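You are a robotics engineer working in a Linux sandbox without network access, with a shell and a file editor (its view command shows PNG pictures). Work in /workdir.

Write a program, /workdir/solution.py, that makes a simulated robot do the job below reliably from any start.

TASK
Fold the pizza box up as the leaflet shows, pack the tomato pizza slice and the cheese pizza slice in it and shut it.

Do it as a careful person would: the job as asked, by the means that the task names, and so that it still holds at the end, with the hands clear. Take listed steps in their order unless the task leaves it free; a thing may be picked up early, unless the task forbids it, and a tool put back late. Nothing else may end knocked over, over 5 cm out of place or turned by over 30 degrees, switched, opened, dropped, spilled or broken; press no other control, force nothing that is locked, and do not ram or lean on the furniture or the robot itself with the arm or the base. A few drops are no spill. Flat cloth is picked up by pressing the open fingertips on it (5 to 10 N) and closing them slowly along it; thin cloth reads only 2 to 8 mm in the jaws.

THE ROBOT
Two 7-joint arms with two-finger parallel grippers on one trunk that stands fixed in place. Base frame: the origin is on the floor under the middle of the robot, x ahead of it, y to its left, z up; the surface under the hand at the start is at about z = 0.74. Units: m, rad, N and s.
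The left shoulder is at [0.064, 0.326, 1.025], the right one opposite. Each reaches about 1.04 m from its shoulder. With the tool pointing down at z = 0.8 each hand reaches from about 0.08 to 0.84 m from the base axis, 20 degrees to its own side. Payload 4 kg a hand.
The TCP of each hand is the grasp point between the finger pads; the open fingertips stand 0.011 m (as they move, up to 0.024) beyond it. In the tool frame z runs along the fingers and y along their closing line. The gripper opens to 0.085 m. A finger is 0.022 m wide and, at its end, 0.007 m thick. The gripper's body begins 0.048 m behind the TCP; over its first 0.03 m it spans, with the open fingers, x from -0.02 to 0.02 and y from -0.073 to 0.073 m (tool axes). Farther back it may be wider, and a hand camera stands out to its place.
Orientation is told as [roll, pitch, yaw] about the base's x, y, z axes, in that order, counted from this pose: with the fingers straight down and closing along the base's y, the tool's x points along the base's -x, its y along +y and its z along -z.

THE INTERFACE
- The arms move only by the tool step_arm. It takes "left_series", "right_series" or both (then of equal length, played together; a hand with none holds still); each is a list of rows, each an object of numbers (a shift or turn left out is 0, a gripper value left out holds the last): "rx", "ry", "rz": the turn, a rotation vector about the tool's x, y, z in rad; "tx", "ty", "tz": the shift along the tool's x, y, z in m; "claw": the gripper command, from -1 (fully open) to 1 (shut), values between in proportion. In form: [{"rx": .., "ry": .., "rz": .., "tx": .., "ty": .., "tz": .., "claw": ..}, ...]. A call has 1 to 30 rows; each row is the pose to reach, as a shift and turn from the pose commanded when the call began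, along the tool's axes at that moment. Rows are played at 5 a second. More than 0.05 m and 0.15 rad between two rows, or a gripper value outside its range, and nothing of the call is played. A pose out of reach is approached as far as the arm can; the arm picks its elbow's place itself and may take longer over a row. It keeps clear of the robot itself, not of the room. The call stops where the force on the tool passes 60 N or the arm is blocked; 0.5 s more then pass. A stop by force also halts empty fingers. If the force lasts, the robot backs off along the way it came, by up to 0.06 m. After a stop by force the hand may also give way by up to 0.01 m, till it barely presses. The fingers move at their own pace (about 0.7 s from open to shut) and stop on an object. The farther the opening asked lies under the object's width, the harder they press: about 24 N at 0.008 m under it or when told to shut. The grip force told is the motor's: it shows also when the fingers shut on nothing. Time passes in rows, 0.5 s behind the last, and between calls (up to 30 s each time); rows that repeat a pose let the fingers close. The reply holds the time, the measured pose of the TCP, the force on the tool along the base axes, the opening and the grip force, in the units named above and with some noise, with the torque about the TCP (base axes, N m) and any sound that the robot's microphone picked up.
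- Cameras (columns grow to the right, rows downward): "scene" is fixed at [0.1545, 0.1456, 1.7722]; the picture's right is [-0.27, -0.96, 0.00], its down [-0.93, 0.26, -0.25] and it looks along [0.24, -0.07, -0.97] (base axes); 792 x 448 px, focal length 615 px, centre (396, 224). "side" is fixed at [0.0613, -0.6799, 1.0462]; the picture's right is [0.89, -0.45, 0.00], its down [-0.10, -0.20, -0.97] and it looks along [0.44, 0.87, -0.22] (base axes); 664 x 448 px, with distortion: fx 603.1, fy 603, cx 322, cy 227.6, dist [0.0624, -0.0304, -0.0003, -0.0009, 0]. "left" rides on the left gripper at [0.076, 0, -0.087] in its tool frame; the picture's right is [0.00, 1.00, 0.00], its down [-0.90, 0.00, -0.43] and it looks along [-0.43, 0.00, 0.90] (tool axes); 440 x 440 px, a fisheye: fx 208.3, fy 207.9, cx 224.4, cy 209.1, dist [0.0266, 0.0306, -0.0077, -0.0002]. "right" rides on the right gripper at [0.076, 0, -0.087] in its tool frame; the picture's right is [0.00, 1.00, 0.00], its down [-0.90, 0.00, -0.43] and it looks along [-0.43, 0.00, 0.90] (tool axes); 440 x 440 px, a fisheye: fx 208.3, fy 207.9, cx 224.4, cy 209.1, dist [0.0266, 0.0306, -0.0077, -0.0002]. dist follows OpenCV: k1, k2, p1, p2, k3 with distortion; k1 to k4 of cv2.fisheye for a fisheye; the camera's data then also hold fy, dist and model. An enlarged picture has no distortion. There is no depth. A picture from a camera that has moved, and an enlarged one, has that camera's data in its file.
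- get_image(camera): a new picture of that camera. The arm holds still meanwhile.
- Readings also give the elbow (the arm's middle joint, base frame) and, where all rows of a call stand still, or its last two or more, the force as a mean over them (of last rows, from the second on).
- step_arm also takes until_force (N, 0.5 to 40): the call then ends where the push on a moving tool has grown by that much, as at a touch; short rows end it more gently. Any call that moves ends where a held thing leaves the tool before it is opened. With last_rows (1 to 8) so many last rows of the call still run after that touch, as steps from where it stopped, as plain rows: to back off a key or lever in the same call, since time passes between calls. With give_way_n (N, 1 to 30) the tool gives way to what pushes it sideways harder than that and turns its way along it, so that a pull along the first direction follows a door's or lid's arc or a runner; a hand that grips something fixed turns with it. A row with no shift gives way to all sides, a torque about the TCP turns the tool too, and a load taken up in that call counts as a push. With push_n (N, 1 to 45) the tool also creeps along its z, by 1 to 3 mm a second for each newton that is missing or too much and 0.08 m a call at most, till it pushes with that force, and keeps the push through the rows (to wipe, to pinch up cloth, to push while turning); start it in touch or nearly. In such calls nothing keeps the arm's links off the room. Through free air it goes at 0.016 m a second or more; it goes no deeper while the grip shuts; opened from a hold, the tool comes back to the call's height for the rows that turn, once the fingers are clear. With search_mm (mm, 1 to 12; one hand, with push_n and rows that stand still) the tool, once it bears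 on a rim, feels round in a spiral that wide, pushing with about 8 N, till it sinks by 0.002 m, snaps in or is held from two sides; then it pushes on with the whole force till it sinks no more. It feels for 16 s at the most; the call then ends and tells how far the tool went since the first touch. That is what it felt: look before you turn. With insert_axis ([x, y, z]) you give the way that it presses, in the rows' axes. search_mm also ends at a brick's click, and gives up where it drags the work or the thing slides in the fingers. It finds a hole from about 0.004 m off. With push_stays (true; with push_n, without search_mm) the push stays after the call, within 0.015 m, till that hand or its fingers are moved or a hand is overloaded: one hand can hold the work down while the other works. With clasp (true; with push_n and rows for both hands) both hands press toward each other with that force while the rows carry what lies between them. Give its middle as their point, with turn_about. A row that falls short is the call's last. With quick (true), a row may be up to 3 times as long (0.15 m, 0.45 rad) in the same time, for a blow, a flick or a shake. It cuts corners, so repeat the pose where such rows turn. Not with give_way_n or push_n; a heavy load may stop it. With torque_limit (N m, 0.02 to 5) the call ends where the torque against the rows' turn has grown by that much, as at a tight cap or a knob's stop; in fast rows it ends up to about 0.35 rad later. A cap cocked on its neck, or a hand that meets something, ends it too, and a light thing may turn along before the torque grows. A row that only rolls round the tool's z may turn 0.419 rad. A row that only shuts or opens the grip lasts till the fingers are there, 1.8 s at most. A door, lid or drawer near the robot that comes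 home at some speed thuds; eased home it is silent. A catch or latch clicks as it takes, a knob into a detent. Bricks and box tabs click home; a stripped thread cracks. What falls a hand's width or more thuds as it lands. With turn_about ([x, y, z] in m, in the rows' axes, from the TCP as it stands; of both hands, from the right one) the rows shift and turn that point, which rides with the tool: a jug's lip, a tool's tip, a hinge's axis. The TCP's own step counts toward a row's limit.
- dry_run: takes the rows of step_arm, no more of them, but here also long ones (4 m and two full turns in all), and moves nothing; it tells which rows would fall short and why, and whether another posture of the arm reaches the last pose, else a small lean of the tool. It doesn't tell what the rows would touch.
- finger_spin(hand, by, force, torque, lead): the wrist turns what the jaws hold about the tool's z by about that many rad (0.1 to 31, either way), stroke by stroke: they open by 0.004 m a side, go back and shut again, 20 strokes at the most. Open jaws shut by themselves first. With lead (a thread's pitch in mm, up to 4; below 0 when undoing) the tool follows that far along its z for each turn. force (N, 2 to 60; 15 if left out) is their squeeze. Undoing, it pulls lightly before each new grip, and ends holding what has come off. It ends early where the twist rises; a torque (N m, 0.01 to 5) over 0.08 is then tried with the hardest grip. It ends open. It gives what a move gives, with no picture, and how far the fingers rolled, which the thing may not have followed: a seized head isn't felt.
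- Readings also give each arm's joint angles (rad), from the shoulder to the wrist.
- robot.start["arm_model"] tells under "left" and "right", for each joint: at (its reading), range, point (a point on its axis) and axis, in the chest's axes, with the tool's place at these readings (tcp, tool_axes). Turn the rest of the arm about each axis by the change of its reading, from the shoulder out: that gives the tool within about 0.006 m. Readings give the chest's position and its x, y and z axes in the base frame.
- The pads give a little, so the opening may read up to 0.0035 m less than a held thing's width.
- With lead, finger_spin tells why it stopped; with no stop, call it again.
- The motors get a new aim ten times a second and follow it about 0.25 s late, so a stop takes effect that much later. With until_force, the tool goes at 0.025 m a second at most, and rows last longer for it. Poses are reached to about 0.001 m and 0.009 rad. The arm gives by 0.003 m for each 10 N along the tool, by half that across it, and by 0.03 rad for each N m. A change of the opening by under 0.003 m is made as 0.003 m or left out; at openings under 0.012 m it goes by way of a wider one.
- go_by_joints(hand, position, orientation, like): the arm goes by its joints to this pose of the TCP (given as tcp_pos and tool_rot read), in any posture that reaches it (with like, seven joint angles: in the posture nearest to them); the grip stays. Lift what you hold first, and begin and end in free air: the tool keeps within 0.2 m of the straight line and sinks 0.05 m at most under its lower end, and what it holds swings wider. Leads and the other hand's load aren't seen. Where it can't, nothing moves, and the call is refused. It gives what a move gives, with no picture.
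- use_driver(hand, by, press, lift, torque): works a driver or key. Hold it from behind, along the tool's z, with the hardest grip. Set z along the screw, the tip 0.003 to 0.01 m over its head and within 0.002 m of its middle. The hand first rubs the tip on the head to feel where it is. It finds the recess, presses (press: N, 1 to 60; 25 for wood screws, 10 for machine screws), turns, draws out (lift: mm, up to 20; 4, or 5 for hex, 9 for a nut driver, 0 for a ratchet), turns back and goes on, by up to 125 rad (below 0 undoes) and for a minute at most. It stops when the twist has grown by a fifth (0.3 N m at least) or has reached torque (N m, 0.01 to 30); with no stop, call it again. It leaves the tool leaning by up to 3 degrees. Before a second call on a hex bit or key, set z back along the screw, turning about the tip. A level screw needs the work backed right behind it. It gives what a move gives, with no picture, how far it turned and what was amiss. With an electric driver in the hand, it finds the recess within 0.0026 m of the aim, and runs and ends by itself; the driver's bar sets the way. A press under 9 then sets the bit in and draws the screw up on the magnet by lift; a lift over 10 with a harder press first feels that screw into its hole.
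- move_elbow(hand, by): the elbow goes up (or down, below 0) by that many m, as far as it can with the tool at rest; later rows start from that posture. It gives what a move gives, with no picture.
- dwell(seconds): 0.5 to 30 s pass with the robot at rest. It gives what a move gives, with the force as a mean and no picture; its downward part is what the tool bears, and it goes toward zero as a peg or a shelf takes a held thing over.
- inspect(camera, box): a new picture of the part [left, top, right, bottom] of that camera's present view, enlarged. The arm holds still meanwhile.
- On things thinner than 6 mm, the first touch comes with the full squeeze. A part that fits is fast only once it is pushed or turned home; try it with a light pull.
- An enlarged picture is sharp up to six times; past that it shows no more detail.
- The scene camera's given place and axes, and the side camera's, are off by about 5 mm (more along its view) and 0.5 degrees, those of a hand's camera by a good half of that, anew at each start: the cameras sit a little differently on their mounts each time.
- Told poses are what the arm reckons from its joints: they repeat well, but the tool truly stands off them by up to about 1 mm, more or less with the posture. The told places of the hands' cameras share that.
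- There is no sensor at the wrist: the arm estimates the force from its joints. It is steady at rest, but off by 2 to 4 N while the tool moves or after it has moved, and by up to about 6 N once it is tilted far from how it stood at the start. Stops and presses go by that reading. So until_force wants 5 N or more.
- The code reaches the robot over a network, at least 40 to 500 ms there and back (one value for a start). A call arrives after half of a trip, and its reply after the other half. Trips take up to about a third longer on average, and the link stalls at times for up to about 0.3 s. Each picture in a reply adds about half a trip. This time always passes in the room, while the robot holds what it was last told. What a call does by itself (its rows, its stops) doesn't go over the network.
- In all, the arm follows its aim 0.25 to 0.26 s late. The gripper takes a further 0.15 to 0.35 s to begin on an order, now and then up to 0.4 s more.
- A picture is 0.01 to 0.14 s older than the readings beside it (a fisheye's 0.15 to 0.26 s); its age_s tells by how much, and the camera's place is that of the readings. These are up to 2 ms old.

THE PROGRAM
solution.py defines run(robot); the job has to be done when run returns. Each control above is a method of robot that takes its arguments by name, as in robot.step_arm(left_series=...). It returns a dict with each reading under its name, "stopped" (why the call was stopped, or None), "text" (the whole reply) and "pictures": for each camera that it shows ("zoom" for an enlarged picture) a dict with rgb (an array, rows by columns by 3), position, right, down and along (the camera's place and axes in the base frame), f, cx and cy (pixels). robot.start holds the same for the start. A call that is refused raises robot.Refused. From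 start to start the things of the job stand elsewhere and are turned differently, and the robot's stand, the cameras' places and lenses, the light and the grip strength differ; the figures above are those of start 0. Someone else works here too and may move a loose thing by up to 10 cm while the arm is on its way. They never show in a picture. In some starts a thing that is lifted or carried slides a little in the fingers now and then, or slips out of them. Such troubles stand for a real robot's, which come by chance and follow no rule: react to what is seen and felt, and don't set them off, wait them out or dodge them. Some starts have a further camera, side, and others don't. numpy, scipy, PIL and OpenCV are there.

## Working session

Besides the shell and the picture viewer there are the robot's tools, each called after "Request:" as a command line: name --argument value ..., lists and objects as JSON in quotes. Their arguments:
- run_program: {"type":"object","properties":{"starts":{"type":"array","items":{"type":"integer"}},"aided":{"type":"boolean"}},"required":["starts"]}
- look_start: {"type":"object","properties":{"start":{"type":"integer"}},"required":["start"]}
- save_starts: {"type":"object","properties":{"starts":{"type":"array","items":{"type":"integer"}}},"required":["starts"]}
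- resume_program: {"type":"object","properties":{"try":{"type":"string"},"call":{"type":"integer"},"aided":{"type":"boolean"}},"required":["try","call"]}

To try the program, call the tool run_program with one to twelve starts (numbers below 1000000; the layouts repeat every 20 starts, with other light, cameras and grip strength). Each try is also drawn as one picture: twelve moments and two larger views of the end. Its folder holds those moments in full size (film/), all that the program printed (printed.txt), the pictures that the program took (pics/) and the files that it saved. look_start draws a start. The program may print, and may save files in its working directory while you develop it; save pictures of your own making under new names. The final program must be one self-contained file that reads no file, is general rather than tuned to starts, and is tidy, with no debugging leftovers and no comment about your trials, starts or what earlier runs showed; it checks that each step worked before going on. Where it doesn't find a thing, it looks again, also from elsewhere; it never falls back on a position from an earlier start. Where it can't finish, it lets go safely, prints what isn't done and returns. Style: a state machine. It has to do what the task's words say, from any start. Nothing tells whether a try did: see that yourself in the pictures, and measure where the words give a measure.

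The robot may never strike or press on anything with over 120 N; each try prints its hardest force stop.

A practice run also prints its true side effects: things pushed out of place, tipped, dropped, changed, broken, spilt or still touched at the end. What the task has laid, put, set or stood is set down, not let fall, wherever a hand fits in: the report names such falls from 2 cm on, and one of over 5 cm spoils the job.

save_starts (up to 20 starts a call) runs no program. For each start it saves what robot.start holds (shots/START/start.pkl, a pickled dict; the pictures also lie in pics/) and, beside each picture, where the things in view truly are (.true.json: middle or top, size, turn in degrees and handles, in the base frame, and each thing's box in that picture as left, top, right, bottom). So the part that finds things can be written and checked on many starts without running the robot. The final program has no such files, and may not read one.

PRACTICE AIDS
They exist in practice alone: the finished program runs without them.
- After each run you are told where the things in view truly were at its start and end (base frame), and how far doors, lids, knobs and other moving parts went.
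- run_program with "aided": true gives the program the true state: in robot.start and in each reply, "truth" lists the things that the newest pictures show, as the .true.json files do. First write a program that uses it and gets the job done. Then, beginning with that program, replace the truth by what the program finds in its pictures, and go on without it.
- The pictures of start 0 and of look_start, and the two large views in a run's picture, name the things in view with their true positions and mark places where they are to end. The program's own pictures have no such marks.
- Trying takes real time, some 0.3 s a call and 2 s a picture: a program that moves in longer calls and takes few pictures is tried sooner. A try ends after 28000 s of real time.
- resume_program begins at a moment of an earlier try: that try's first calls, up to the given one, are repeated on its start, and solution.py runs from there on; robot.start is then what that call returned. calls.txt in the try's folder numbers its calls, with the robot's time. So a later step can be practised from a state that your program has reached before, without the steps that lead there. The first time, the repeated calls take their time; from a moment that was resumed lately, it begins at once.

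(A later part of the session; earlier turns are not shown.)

View /workdir/w/a.png

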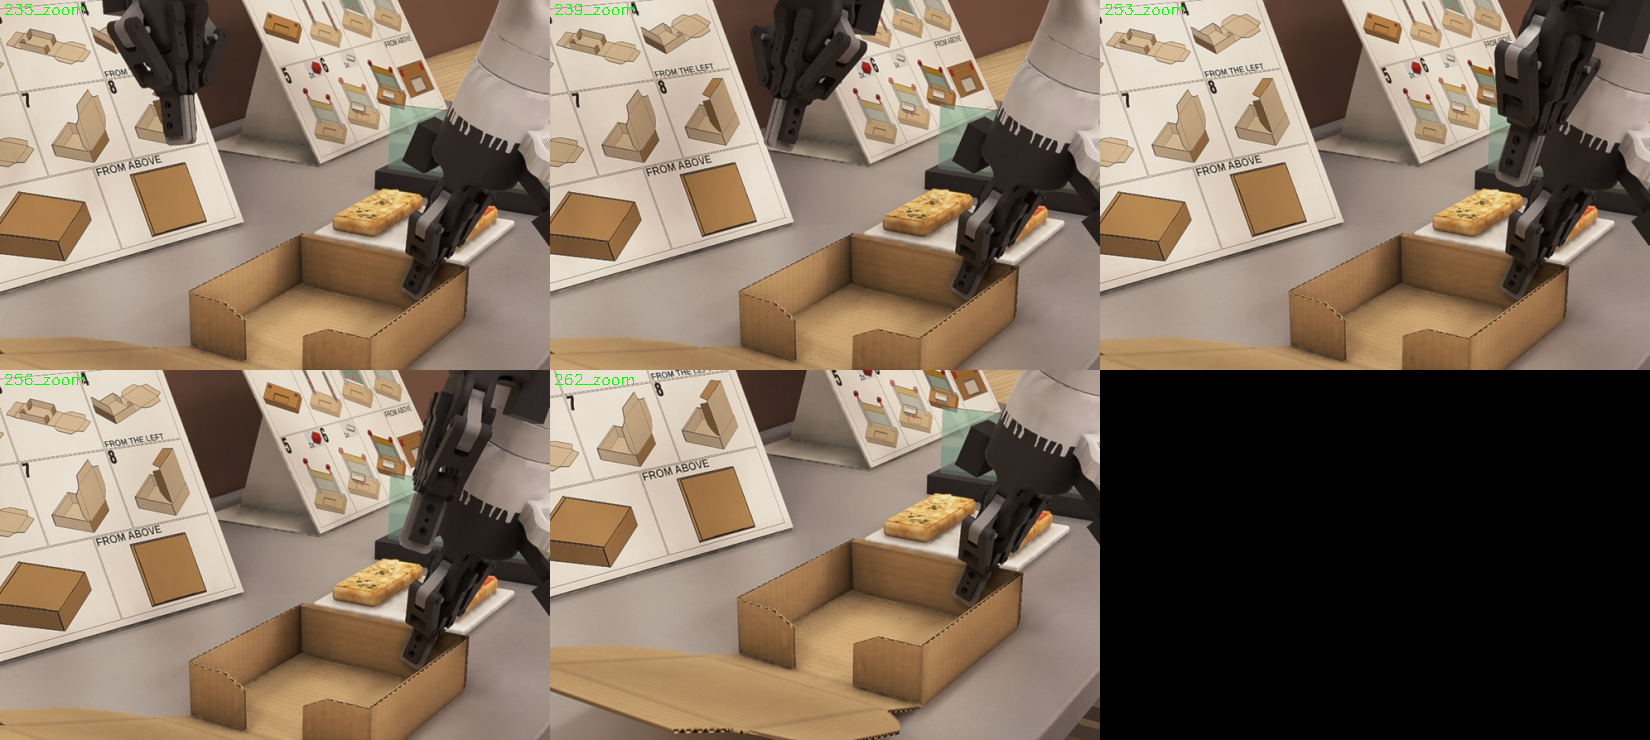

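```bash
cd /workdir && ls && cat w/lib.py && cat w/st.py
```

```text
__pycache__
lp.sh
mk.sh
pics
runs
shots
solution.py
start0
w
import numpy as np
import cv2, re
from scipy.spatial.transform import Rotation as Rot
np.set_printoptions(precision=4, suppress=True, linewidth=200)
DOWN = np.diag([-1.0, 1.0, -1.0])
D = np.radians

def rx(a): return Rot.from_euler('x', a, degrees=True).as_matrix()
def ry(a): return Rot.from_euler('y', a, degrees=True).as_matrix()
def rz(a): return Rot.from_euler('z', a, degrees=True).as_matrix()
def rv(R): return Rot.from_matrix(R).as_rotvec()
def rm(v): return Rot.from_rotvec(v).as_matrix()

class Kin:
    def __init__(s, model, chest, axes):
        A = np.array(axes).T
        s.at = np.array(model['at']); s.lim = np.array(model['range'])
        s.pt = np.array(model['point']) @ A.T + chest
        s.ax = np.array(model['axis']) @ A.T
        s.ax /= np.linalg.norm(s.ax, axis=1)[:, None]
        s.p0 = A @ model['tcp'] + chest
        s.R0 = Rot.from_matrix(A @ np.array(model['tool_axes']).T).as_matrix()
    def fk(s, q):
        R = np.eye(3); t = np.zeros(3); pts = []; axs = []
        for i in range(7):
            pts.append(R @ s.pt[i] + t); axs.append(R @ s.ax[i])
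            r = cv2.Rodrigues(s.ax[i] * (q[i] - s.at[i]))[0]
            t = R @ (s.pt[i] - r @ s.pt[i]) + t; R = R @ r
        return R @ s.p0 + t, R @ s.R0, np.array(pts), np.array(axs)
    def ik(s, p, R, q, n=60, margin=0.05):
        q = np.array(q, float)
        for _ in range(n):
            pp, RR, pts, axs = s.fk(q)
            e = np.r_[p - pp, 0.3 * cv2.Rodrigues(R @ RR.T)[0].ravel()]
            if np.linalg.norm(e) < 1e-4: break
            J = np.vstack([np.cross(axs, pp - pts).T, 0.3 * axs.T])
            dq = J.T @ np.linalg.solve(J @ J.T + 1e-4 * np.eye(6), e)
            q = np.clip(q + dq * min(1, 0.4 / np.abs(dq).max()), s.lim[:, 0] + margin, s.lim[:, 1] - margin)
        return q, np.linalg.norm(e)

class Hand:
    def __init__(s, bot, name):
        s.bot, s.name = bot, name
        s.claw = 1 - 2 * min(1, bot.r[name + '_opening'] / 0.085)
        s.sync()
    def sync(s): s.p, s.R = s.pos, s.rot
    @property
    def pos(s): return np.array(s.bot.r[s.name + '_tcp_pos'])
    @property
    def rot(s): return Rot.from_euler('xyz', s.bot.r[s.name + '_tool_rot']).as_matrix() @ DOWN
    @property
    def force(s): return np.array(s.bot.r[s.name + '_wrist_force'])
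    @property
    def q(s): return np.array(s.bot.r[s.name + '_joint angles'])
    @property
    def opening(s): return s.bot.r[s.name + '_opening']

def densify(p, R, claw, way, v, w):
    out = []
    for item in way:
        p1, R1 = np.array(item[0], float), item[1]
        c1 = item[2] if len(item) > 2 else claw
        r = rv(R.T @ R1)
        n = max(1, int(np.ceil(max(np.linalg.norm(p1 - p) / v, np.linalg.norm(r) / w) - 1e-9)))
        out += [(p + (p1 - p) * k / n, R @ rm(r * k / n), c1) for k in range(1, n + 1)]
        p, R, claw = p1, R1, c1
    return out

class Bot:
    def __init__(s, robot):
        s.robot = robot; s.r = robot.start; s.cams = dict(robot.start.get('pictures', {}))
        s.L, s.Rr = Hand(s, 'left'), Hand(s, 'right')
    def take(s, r):
        if 'left_tcp_pos' in r: s.r = r
        extra = {k: v for k, v in r.items() if not k.startswith(('left', 'right', 'chest', 'stopped')) and k not in ('text', 'time', 'stopped', 'pictures', 'truth')}
        if extra: print('   EXTRA', extra)
        return r
    def send(s, rows, **opts):
        args = {}
        for h, x in rows.items():
            ser = []
            for p, R, c in x:
                t = h.R.T @ (p - h.p); r = rv(h.R.T @ R)
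                ser.append(dict(zip(('tx', 'ty', 'tz', 'rx', 'ry', 'rz', 'claw'), map(float, (*t, *r, c)))))
            args[h.name + '_series'] = ser
        stopped = s.take(s.robot.step_arm(**args, **opts))['stopped']
        if stopped:
            for h in (s.L, s.Rr): h.sync()
        else:
            for h, x in rows.items(): h.p, h.R, h.claw = x[-1]
        return stopped
    def play(s, ways, v=0.04, w=0.13, hold=0, **opts):
        rows = {h: densify(h.p, h.R, h.claw, way, v, w) for h, way in ways.items()}
        idle = {h: (h.p, h.R, h.claw) for h in (s.L, s.Rr) if h not in ways}
        n = max(len(x) for x in rows.values()) + hold
        for h in rows: rows[h] += [rows[h][-1]] * (n - len(rows[h]))
        i = 0
        while i < n:
            stopped = s.send({h: x[i:i + 30] for h, x in rows.items()}, **opts)
            if not stopped:
                i += 30; continue
            print('   STOP', stopped)
            for h, aim in idle.items():
                if np.linalg.norm(aim[0] - h.p) > 0.002: s.send({h: densify(h.p, h.R, h.claw, [aim], 0.006, w)})
            if 'left the tool' not in stopped: return stopped
            i = min(n - 1, i + int(re.search(r'row (\d+)', stopped).group(1)) - 1)
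            lead = {h: densify(h.p, h.R, h.claw, [x[i]], v, w)[:-1] for h, x in rows.items()}
            k = max(len(x) for x in lead.values())
            rows = {h: lead[h] + [x[i]] * (k - len(lead[h])) + x[i:] for h, x in rows.items()}
            n, i = n - i + k, 0
        return None
    def go(s, h, *way, **k): return s.play({h: way}, **k)
    def joints(s, h, p, R, like=None):
        a = dict(hand=h.name, position=[float(x) for x in p], orientation=[float(x) for x in Rot.from_matrix(R @ DOWN).as_euler('xyz')])
        if like is not None: a['like'] = [float(x) for x in like]
        r = s.take(s.robot.go_by_joints(**a)); h.p, h.R = np.array(p), R
        return r
    # ---- dev only
    def log(s, tag, *hs):
        print(f'[{s.r["time"]:.0f}s] {tag}', s.r.get('stopped') or '')
        for h in hs:
            print(f'   {h.name[0]} tip', np.round(s.F.tip(h), 1), 'err', np.round((h.pos - h.p) @ s.F.R * 1000, 1), f'{np.linalg.norm(rv(h.R.T@h.rot)):.3f}', 'F', np.round(h.force @ s.F.R, 1), f'op {h.opening*1000:.1f} q', np.round(h.q, 1))
    def truth(s, cams=('scene',), show=True):
        T = {}
        for c in cams:
            r = s.robot.get_image(camera=c); s.cams.update(r['pictures'])
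            for e in r.get('truth', []): T[e['name']] = e
        if show:
            b = T.get('pizza box')
            print('   TRUTH', (b['centre'], b['yaw'], b['tilt']) if b else None, ' '.join(f"{''.join(x[0] for x in n[10:].split())}={e['now']:.0f}" for n, e in sorted(T.items()) if 'now' in e and n.startswith('pizza box') and abs(e['now']) > 0.5))
        return T
    def zoom(s, cam, P, size):
        c = s.cams[cam]
        d = s.F.w(P) - c['position']; z = d @ c['along']
        u, v = c['f'] * (d @ c['right']) / z + c['cx'], c['f'] * (d @ c['down']) / z + c['cy']
        a = c['f'] * size / 1000 / z / 2; H, W = c['rgb'].shape[:2]
        return s.robot.inspect(camera=cam, box=[int(max(0, u - a)), int(max(0, v - a * H / W)), int(min(W, u + a)), int(min(H, v + a * H / W))])

TIP = 24.0
class Frame:
    """box frame in mm, z = 0 on the table"""
    def __init__(s, x, y, yaw, z=0.74):
        s.o = np.array([x, y, z]); s.R = rz(yaw); s.yaw = yaw
    def w(s, P): return s.o + s.R @ np.array(P, float) / 1000
    def b(s, p): return (np.array(p) - s.o) @ s.R * 1000
    def tip(s, h): return s.b(h.pos + h.rot[:, 2] * TIP / 1000)
    def pose(s, P, R, *claw):
        Rw = s.R @ R
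        return (s.w(P) - Rw[:, 2] * TIP / 1000, Rw, *claw)

def tool(yaw=0, lx=0, ly=0):
    """fingers down; the wrist leans toward +X by lx and toward +Y by ly degrees"""
    n = np.array([np.tan(D(lx)), np.tan(D(ly)), 1]); n /= np.linalg.norm(n)
    a = np.cross([0, 0, 1], n); k = np.linalg.norm(a)
    return (rm(a / k * np.arcsin(k)) if k > 1e-9 else np.eye(3)) @ rz(yaw) @ DOWN

def claw(w): return float(np.clip(1 - 2 * w / 85.0, -1, 1))
def reach(w):
    """how far the fingertips stand beyond the TCP at this opening (mm)"""
    return float(np.interp(w, [0, 10, 20, 30, 40, 50, 60, 70, 85], [23.8, 24.3, 24.3, 23.7, 22.5, 20.9, 18.7, 16.0, 10.9]))

Z = np.array([0, 0, 1.0]); X = np.array([1.0, 0, 0]); Y = np.array([0, 1.0, 0])
def cs(a): return np.cos(D(a))
def sn(a): return np.sin(D(a))
def ori(cam, lx=0, ly=0): return tool(cam - 180, lx, ly)
def edge_pose(F, P, R, w, u):
    """inner tip edge of the finger on side u at P"""
    y = R[:, 1] * np.sign(R[:, 1] @ u)
    return F.pose(np.array(P, float) - y * w / 2 + R[:, 2] * (24 - reach(w)), R, claw(w))
def start_frame(robot):
    T = {e['name']: e for e in robot.start['truth']}
    c = np.array(T['pizza box']['centre']); yaw = T['pizza box']['yaw']
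    return Frame(c[0], c[1], yaw)
def flip(b):
    L, R = b.L, b.Rr
    b.play({L: [(L.p + Z * (1.1 - L.p[2]), L.R, 1)], R: [(R.p + Z * (1.1 - R.p[2]), R.R, 1)]})
    b.joints(L, [0.42, 0.36, 1.08], ori(90), [-0.7, 0.6, -1.3, 1.6, -2.5, -1.4, 1.0])
    b.joints(R, [0.42, -0.2, 1.08], ori(-90), [-0.3, 0.6, -1.2, 1.5, -2.5, -1.4, 0.6])
def tip_pose(F, P, R, w):
    """the middle between the two fingertips at P"""
    return F.pose(np.array(P, float) + R[:, 2] * (24 - reach(w)), R, claw(w))
def reframe(b, cams=('side',)):
    T = b.truth(cams)
    if 'pizza box' not in T: T = b.truth(('scene', 'left', 'right'))
    c = np.array(T['pizza box']['centre']); b.F = Frame(c[0], c[1], T['pizza box']['yaw'])
    return b.F
def hold(b, h, P, R, depth=16, w=0):
    F = b.F
    b.go(h, tip_pose(F, [P[0], P[1], 70], R, w), tip_pose(F, [P[0], P[1], 12], R, w))
    b.go(h, tip_pose(F, [P[0], P[1], 3 - depth], R, w), v=0.005)
    b.log('hold', h)
def unhold(b, h, z=80):
    b.go(h, (h.p + Z * 0.02, h.R), (np.r_[h.p[:2], 0.74 + (z + 24) / 1000], h.R))

def fold_side(b, h, cam, sg, y1, y2, top, dwell=0):
    F = b.F; u = X * sg; R = ori(cam, 6 * sg); w = 50
    P = lambda d, z, y: edge_pose(F, [sg * (81.5 + d), y, z], R, w, u)
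    b.go(h, P(54, 70, y1))
    for k in range(3):
        b.go(h, P(54, 8, y1)); b.go(h, P(53, -1.8, y1), P(33, -1.8, y1), v=.004)
        b.go(h, *[P(34 * cs(t), 45 * sn(t) - 2, y1) for t in range(4, 37, 4)])
        e = (h.pos - h.p) @ F.R @ u * 1000
        b.log('arc', h)
        b.go(h, P(54, 26, y1))
        if e > 3: break
    b.go(h, P(54, 12, y2)); b.go(h, P(53, 1.5, y2), P(40, 1.5, y2), v=.005)
    arc = lambda t: P((40 - min(t, 90) / 30) * cs(t) + 1.5 * sn(t), 1.5 + (40 - min(t, 90) / 30) * sn(t) + 1.5 * (t > 120), y2)
    b.go(h, *[arc(t) for t in np.linspace(6, top, 28)], hold=2); b.log('pressed', h)
    if dwell: b.take(b.robot.dwell(seconds=dwell))
    b.truth(('side',))
    b.go(h, *[arc(t) for t in np.linspace(top, 85, 6)[1:]], P(8, 70, y2)); b.truth(('side',))

def fold_ear(b, h, cam, sx, sy, shut=28, dwell=8, z=8):
    F = b.F; w = 45; u = X * sx
    R0, R1 = ori(cam), ori(cam, 4 * sx)
    O = lambda a, c, zz=z, w=w: edge_pose(F, [sx * (81.5 - a), sy * (83.2 + c + 11), zz], R1, w, u)
    P = lambda a, c, w, zz=15: edge_pose(F, [sx * (81.5 - a), sy * (83.2 + c + 11), zz], R0, w, u)
    b.go(h, O(-32, 25, 70, 55), hold=1)
    b.go(h, O(-32, 25, z, 55), v=.02)
    b.go(h, O(-10, 25, z, 45), O(25, 25), O(38, 15), O(42, -2), v=.008, hold=1); b.log('swept', h); b.truth(('side',))
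    b.go(h, O(42, 38), O(42, 38, 68), P(-10, 45, w, 68), P(-10, 45, w), v=.02)
    b.go(h, P(-10, -8, w), P(-1, -9, 40), v=.01); b.go(h, P(-1, -36, 40), v=.008); b.log('in', h); b.truth(('side',))
    b.go(h, *[P(-1, -36, w) for w in np.linspace(40, shut, 4)], hold=4); b.log('pinched', h)
    if dwell: b.take(b.robot.dwell(seconds=dwell))
    b.truth(('side',))
    b.go(h, P(-1, -36, 40), hold=2)
    b.go(h, P(-1, -9, 40), P(-6, 12, 44), P(-6, 12, 44, 75), v=.012); b.truth(('side',))

def raise_front(b, h, cam, x=0):
    F = b.F; u = -Y; R = ori(cam, 0, -6); w = 50
    Q = lambda d, z, w=w: edge_pose(F, [x, -86.5 - d, z], R, w, u)
    P = lambda d, z, w=w: Q(51.5 + d, z, w)
    b.go(h, P(54, 75))
    for k in range(3):
        b.go(h, P(54, 8)); b.go(h, P(53, -1.8), P(35, -1.8), v=.004)
        b.go(h, *[P(35 * cs(t), 45 * sn(t) - 2) for t in range(4, 37, 4)], Q(77, 28), Q(74, 31), hold=2)
        e = (h.pos - h.p) @ F.R @ u * 1000
        b.log('arc', h); b.truth(('side',))
        b.go(h, Q(106, 31)); b.truth(('side',))
        if e > 3: break
    b.go(h, Q(106, 12), Q(105, 1), Q(93, 1), v=.005)
    b.go(h, *[Q(90 * cs(t), 90 * sn(t) - 12) for t in np.linspace(12, 58, 16)]); b.log(f'raise', h); b.truth(('side',))
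    b.go(h, *[Q(79 * cs(t), 79 * sn(t) + 1.5) for t in np.linspace(58, 104, 16)]); b.log(f'raise', h); b.truth(('side',))
    b.go(h, Q(20, 80, 65), Q(64, 72, 65), Q(64, 60, 65), v=.012); b.truth(('side',))
    for d, z in ((24, 62), (10, 65), (-7, 66), (-15, 65), (-22, 62), (-27, 55), (-28, 47)):
        b.go(h, Q(d, z, 65), v=.003); b.log(f'crease {d}', h); b.truth(('side',))
    b.zoom('side', [0, -86, 40], 300)
    b.take(b.robot.dwell(seconds=10))
    b.go(h, Q(-26, 60, 65), Q(-10, 80, 65), Q(20, 110, 65), v=.012); b.truth(('side',)); b.zoom('side', [0, -86, 40], 300)

def roll_front(b, h, cam, x=0):
    F = b.F; R = ori(cam)
    B = lambda d, z, w: edge_pose(F, [x, -86.5 - d, z], R, w, Y)
    b.go(h, B(50, 110, 50), B(50, 70, 50), v=.02)
    for d, z, w in ((20, 70, 50), (-5, 67, 50), (-22, 60, 50), (-28, 50, 45), (-27, 40, 40), (-27, 40, 28), (-22, 30, 23), (-15, 23, 16), (-9, 20, 11)):
        b.go(h, B(d, z, w), v=.004, hold=2); b.log(f'roll {d} {z}', h); b.truth(('side',))
    b.zoom('side', [0, -86, 40], 300)
    r = b.go(h, B(-4, 18, 0), hold=4); b.truth(('side',))
    b.go(h, B(-20, 20, 34), hold=4); b.go(h, B(-20, 90, 34)); b.truth(('side',)); b.zoom('side', [0, -86, 40], 300)

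def axes(back, close, cam):
    """tool whose wrist lies along back, closing along close, camera toward cam"""
    z = -np.array(back, float); z /= np.linalg.norm(z)
    x = np.cross(close, z); x /= np.linalg.norm(x)
    x *= np.sign(x @ cam)
    return np.column_stack([x, np.cross(z, x), z])

def tilt_box(b, h, top=70):
    F = b.F; R = ori(0); P = np.array([40, -83.2, 18.0]); C = np.array([0, 86.5, 0])
    b.go(h, tip_pose(F, P + Z * 70, R, 35)); b.go(h, tip_pose(F, P, R, 35), v=.02); b.go(h, tip_pose(F, P, R, 0), hold=3)
    at = lambda t: tip_pose(F, C + rx(-t) @ (P - C), rx(-t) @ R, 0)
    b.go(h, *[at(t) for t in np.linspace(5, top, 14)], hold=3); b.log('tilted', h); b.truth(('side',))
    b.go(h, *[at(t) for t in np.linspace(top, 0, 15)[1:]], hold=1); b.log('down', h); b.truth(('side',))
    b.go(h, tip_pose(F, P, R, 35), hold=3); b.go(h, tip_pose(F, P + Z * 80, R, 35))

def pinch_front(b, h):
    F = b.F; R = ori(180, -22); P = np.array([-35, -83.2, 20.0])
    b.go(h, tip_pose(F, P - R[:, 2] * 70, R, 35)); b.go(h, tip_pose(F, P, R, 35), v=.02); b.go(h, tip_pose(F, P, R, 0), hold=3)

def lid_axes(e): return np.array([0, cs(e), sn(e)]), np.array([0, -sn(e), cs(e)])
def fold_wing(b, h, sx, e0, top=110, psi=12):
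    F = b.F; x = X * sx
    def R_(e, t):
        a, n = lid_axes(e); u = x * cs(t) + n * sn(t)
        return axes(a * cs(psi) + u * sn(psi), n * cs(t) - x * sn(t), -u)
    def push(e, up=0):
        R = R_(max(e, 72), 0); E = np.array([sx * 107, 86.5 + 2, 1.5]) + 198 * lid_axes(e)[0]
        return edge_pose(F, E + R[:, 2] * (30 - up), R, 50, Y)
    def grip(t, w, up=0):
        a, n = lid_axes(100); u = x * cs(t) + n * sn(t); R = R_(100, t)
        return tip_pose(F, np.array([0, 88, 49.6]) + x * 77.2 + a * 116 + u * 22 - R[:, 2] * up, R, w)
    p, R, c = push(e0); out = F.R @ Y * 0.025
    b.go(h, (np.r_[(p + out)[:2], 1.04], R, c)); b.go(h, (p + out, R, c))
    b.go(h, *[push(e) for e in np.linspace(e0, 97, 14)], v=.02, hold=1); b.log('upright', h); b.truth(('side',))
    b.go(h, *[grip(0, w) if w == 0 else edge_pose(F, F.b(grip(0, 0)[0]) + R_(100, 0)[:, 2] * 24 + lid_axes(100)[1] * -1.5, R_(100, 0), w, Y) for w in (38, 26, 14, 0)], hold=3); b.log('gripped', h); b.truth(('side',))
    b.zoom('side', [0, 86, 150], 400)
    b.go(h, *[grip(t, 0) for t in np.linspace(7, top, 16)], hold=10); b.log('twisted', h); b.truth(('side',))
    b.zoom('side', [0, 86, 150], 400)
    b.go(h, *[grip(t, 0) for t in np.linspace(top, 65, 7)[1:]]); b.go(h, grip(65, 24), hold=3); b.log('open', h); b.truth(('side',))
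    b.go(h, grip(65, 24, 110)); b.truth(('side',))
```

```bash
cd /workdir; for e in 6 7 12 13 14; do echo "--- e$e"; cat w/e$e.py; done; cat mk.sh lp.sh; cat w/mont.py; cat w/util.py; cat w/lay.py
```

```text
--- e6
def run(robot):
    b = Bot(robot); L, R = b.L, b.Rr
    F = b.F = start_frame(robot)
    flip(b)
    b.play({R: [F.pose([-40, -50, 120], ori(-90), 1)], L: [F.pose([130, -20, 120], ori(90), claw(50))]})
    hold(b, R, [-40, -50], ori(-90), 18)
    fold_side(b, L, 90, 1, -50, 60, 165, 12)
    b.go(R, F.pose([-40, -50, 70], ori(-90), 1))
    b.play({R: [F.pose([-120, 0, 80], ori(-90), claw(50))], L: [F.pose([40, 50, 70], ori(90), 1)]})
    F = reframe(b)
    hold(b, L, [40, 50], ori(90), 16)
    fold_side(b, R, -90, -1, 50, -60, 165, 12)
    unhold(b, L); F = reframe(b)
    b.play({R: [F.pose([-100, -110, 80], ori(-90), claw(57))], L: [F.pose([0, 60, 80], ori(90), claw(60))]})
    hold(b, L, [0, 60], ori(90), 10, 60)
    fold_ear(b, R, -90, -1, -1)
    fold_ear(b, R, -90, 1, -1)
    unhold(b, L); F = reframe(b)
    b.play({L: [F.pose([100, 110, 80], ori(90), claw(57))], R: [F.pose([0, -58, 80], ori(-90), claw(60))]})
    hold(b, R, [0, -58], ori(-90), 10, 60)
    fold_ear(b, L, 90, 1, 1)
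    fold_ear(b, L, 90, -1, 1)
    unhold(b, R); F = reframe(b)
    b.play({R: [F.pose([0, -150, 100], ori(180), claw(50))], L: [F.pose([0, 68, 80], ori(0, 0, 12), 1)]})
    hold(b, L, [0, 68], ori(0, 0, 12), 17)
    unhold(b, L); F = reframe(b)
--- e7
def run(robot):
    b = Bot(robot); L, R = b.L, b.Rr
    F = reframe(b)
    b.go(L, (L.p + Z * 0.08, L.R))
    b.play({L: [F.pose([100, 110, 80], ori(90), claw(57))], R: [F.pose([0, -58, 80], ori(-90), claw(60))]})
    hold(b, R, [0, -58], ori(-90), 10, 60)
    fold_ear(b, L, 90, 1, 1)
    fold_ear(b, L, 90, -1, 1)
    unhold(b, R); F = reframe(b)
    b.play({R: [F.pose([0, -150, 100], ori(180), claw(50))], L: [F.pose([0, 68, 80], ori(0, 0, 12), 1)]})
    F = reframe(b)
    hold(b, L, [0, 68], ori(0, 0, 12), 17)
    raise_front(b, R, 180)
    roll_front(b, R, 180)
    unhold(b, L); F = reframe(b)
--- e12
def run(robot):
    b = Bot(robot); L, R = b.L, b.Rr
    F = b.F = Frame(0.413, 0.18, -1)
    L.p, L.R, L.claw = tip_pose(F, [0, 68, 3 - 17], ori(0, 0, 12), 0)
    h = R; Rr = ori(180, -8)
    B = lambda y, z, w=50: edge_pose(F, [-30, y, z], Rr, w, Y)
    T = lambda tag, h=R: (b.log(tag, h), b.truth(('side',)))
    b.go(h, B(-130, 115), B(-180, 115), B(-180, 72), v=.02)
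    b.go(h, *[B(*x) for x in ((-135, 78, 50), (-100, 88, 50), (-72, 88, 50), (-57, 76, 50), (-51, 62, 50), (-50, 48, 50), (-52, 36, 42))], v=.006); T('rolled')
    for y, z, w in ((-56, 24, 33), (-62, 15, 26), (-70, 13, 18)):
        b.go(h, B(y, z, w), v=.004, hold=1); T(f'roll {y} {z}')
    b.go(h, tip_pose(F, [-30, -83.2, 13], Rr, 0), hold=4); T('shut')
    b.zoom('side', [0, -86, 40], 200)
    b.go(h, tip_pose(F, [-30, -81.7, 13], Rr, 12.5), hold=4); T('loose')
    unhold(b, L, 100)
    Rl = ori(0, 15)
    b.go(L, F.pose([55, -40, 100], Rl), F.pose([55, -81, 80], Rl)); b.go(L, F.pose([55, -81, 56], Rl), v=.01); T('over', L)
    for y, z in ((-79, 48), (-77, 42), (-76, 36)):
        b.go(L, F.pose([55, y, z], Rl), v=.003, hold=1); T(f'press {z}', L)
    b.go(h, tip_pose(F, [-30, -83.2, 13], Rr, 0), hold=4); T('shut'); print(b.r['text'][:100], b.r['text'][-200:])
    b.go(L, F.pose([55, -76, 28], Rl), v=.003, hold=1); T(f'press', L); print(b.r['text'][:100], b.r['text'][-200:])
    b.zoom('side', [0, -86, 40], 200)
    b.go(L, F.pose([55, -80, 100], Rl), v=.01);  T('off')
    b.go(h, tip_pose(F, [-30, -83.2, 14], Rr, 30), hold=4); T('open')
    b.go(h, tip_pose(F, [-30, -83.2, 90], Rr, 30)); T('free')
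    b.zoom('side', [0, -86, 40], 200)
--- e13
def run(robot):
    b = Bot(robot); L, R = b.L, b.Rr
    F = reframe(b)
    T = lambda tag, h=R: (b.log(tag, h), b.truth(('side',)))
    b.go(R, F.pose([-120, -150, 120], ori(180)))
    Rl = ori(0)
    b.go(L, F.pose([0, -82, 80], Rl)); b.go(L, F.pose([0, -82, 56], Rl), v=.01); T('over', L)
    for y, z in ((-81, 48), (-80, 43), (-80, 38), (-80, 33), (-80, 28)):
        b.go(L, F.pose([0, y, z], Rl), v=.003, hold=1); T(f'press {z}', L); print([l for l in b.r['text'].split('\n') if not l.startswith(('left', 'right', 'chest', 'time'))])
    b.go(L, F.pose([0, -82, 100], Rl), v=.01);  T('off')
    b.zoom('side', [0, -86, 40], 200)
--- e14
def run(robot):
    b = Bot(robot); L, R = b.L, b.Rr
    F = reframe(b)
    b.go(R, F.pose([-120, -250, 150], ori(180)))
    tilt_box(b, L)
    b.go(L, F.pose([120, 100, 280], ori(90))); F = reframe(b)
    pinch_front(b, R)
    fold_wing(b, L, 1, 38)
    b.go(L, F.pose([0, 150, 300], ori(90)))
    fold_wing(b, L, -1, 52)
    b.zoom('side', [0, 86, 100], 400)
#!/bin/bash
cat /workdir/w/lib.py /workdir/w/st.py /workdir/w/$1.py > /workdir/solution.py && python3 -m py_compile /workdir/solution.py
#!/bin/bash
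cat $(ls -d /workdir/runs/* | tail -1)/printed.txt | sed 's/ q \[.*//' | awk '{ if ($0 ~ /^\[/) printf "\n%s", $0; else printf " |%s", $0 } END {print ""}' | sed 's/   */ /g; s/TRUTH //g' | tail -${1:-100}
import sys,glob,cv2,numpy as np,os
# usage: mont.py run pattern cols width [first last]
run=sorted(glob.glob('/workdir/runs/*'))[-1] if sys.argv[1]=='-' else glob.glob(f'/workdir/runs/{sys.argv[1]}*')[0]
f=sorted(x for p in sys.argv[2].split(',') for x in glob.glob(f'{run}/pics/*{p}*.png'))
cols=int(sys.argv[3]);W=int(sys.argv[4])
if len(sys.argv)>5: f=eval('f['+sys.argv[5]+']')
ims=[]
for x in f:
    i=cv2.imread(x); i=cv2.resize(i,(W,int(i.shape[0]*W/i.shape[1])),interpolation=cv2.INTER_AREA)
    cv2.putText(i,os.path.basename(x)[:-4],(3,14),0,.5,(0,255,0),1); ims.append(i)
rows=[]
for k in range(0,len(ims),cols):
    g=ims[k:k+cols];H=max(i.shape[0] for i in g)
    r=np.zeros((H,W*cols,3),np.uint8)
    for j,i in enumerate(g): r[:i.shape[0],j*W:(j+1)*W]=i
    rows.append(r)
cv2.imwrite('/workdir/w/a.png',np.vstack(rows)); print(run,len(f))
import json,numpy as np,cv2
def load(p):
    c=json.load(open(p.replace('.png','.json')))
    c={k:(np.array(v) if isinstance(v,list) else v) for k,v in c.items()}
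    c['rgb']=cv2.imread(p)[:,:,::-1].copy()
    return c
def project(c,P):
    d=np.asarray(P,float)-c['position']
    x,y,z=d@c['right'],d@c['down'],d@c['along']
    z=np.maximum(z,1e-6)
    a,b=x/z,y/z
    m=c.get('model')
    if m=='fisheye':
        r=np.hypot(a,b)+1e-12;t=np.arctan(r);k=c['dist']
        s=t*(1+k[0]*t**2+k[1]*t**4+k[2]*t**6+k[3]*t**8)/r
        a,b=a*s,b*s
    elif m=='radial':
        k=c['dist'];r2=a*a+b*b;s=1+k[0]*r2+k[1]*r2**2+k[4]*r2**3
        a,b=a*s+2*k[2]*a*b+k[3]*(r2+2*a*a),b*s+k[2]*(r2+2*b*b)+2*k[3]*a*b
    return np.stack([c['f']*a+c['cx'],c.get('fy',c['f'])*b+c['cy']],-1)
def rect(c,o,yaw,xr,yr,res,z=0.743):
    # rows: x from xr[1] down to xr[0]; cols: y from yr[1] down
    X,Y=np.meshgrid(np.arange(xr[1],xr[0],-res),np.arange(yr[1],yr[0],-res),indexing='ij')
    cs,sn=np.cos(yaw),np.sin(yaw)
    P=np.stack([o[0]+cs*X-sn*Y,o[1]+sn*X+cs*Y,X*0+z],-1)
    uv=project(c,P).astype(np.float32)
    return cv2.remap(c['rgb'],uv[...,0],uv[...,1],cv2.INTER_CUBIC)
import json,numpy as np
def things(s):
    names={}
    for c in ['scene','left','right','side']:
        try: d=json.load(open(f'/workdir/shots/{s}/pics/000_{c}.true.json'))
        except FileNotFoundError: continue
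        for e in d['things']: names[e['name']]=e
    return names
def pose(names):
    b=names['pizza box']; c=np.array(b['centre']); a=np.radians(b['yaw'])
    far=[names[n] for n in ('pizza box lid flap','pizza box lid') if n in names]
    if far:
        v=np.array(far[0]['centre'])-c; a=np.arctan2(v[1],v[0])-np.pi/2
    return c[0],c[1],np.degrees(a)
if __name__=='__main__':
  for s in range(20):
    n=things(s); x,y,yaw=pose(n); a=np.radians(yaw)
    R=np.array([[np.cos(a),-np.sin(a)],[np.sin(a),np.cos(a)]])
    B=lambda p:np.round((np.array(p[:2])-[x,y])@R*1000).astype(int)
    W=lambda P:np.round(R@P/1000+[x,y],2)
    bd=n['pizza board']; ba=np.radians(bd['yaw']-yaw); Rb=np.array([[np.cos(ba),-np.sin(ba)],[np.sin(ba),np.cos(ba)]])
    cor=np.array([[1,1],[1,-1],[-1,1],[-1,-1]])*np.array(bd['size'][:2])*500@Rb.T+B(bd['centre'])
    lf=n.get('leaflet')
    oth={k:B(e['centre']).tolist() for k,e in n.items() if 'pizza' not in k and 'centre' in e and k not in('leaflet','yellow sign','pane holder') and np.linalg.norm(B(e['centre'])-[0,100])<450}
    print(s,f'{x:.3f} {y:.3f} {yaw:5.1f}','nb',W([-128,115]),'nw',W([-130,230]),'board',B(bd['centre']),f"{(bd['yaw']-yaw+90)%180-90:.0f}",'maxY',cor[:,1].max().round(),'leaf',lf and (B(lf['centre']).tolist(),round(lf['yaw']-yaw)),oth)
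```

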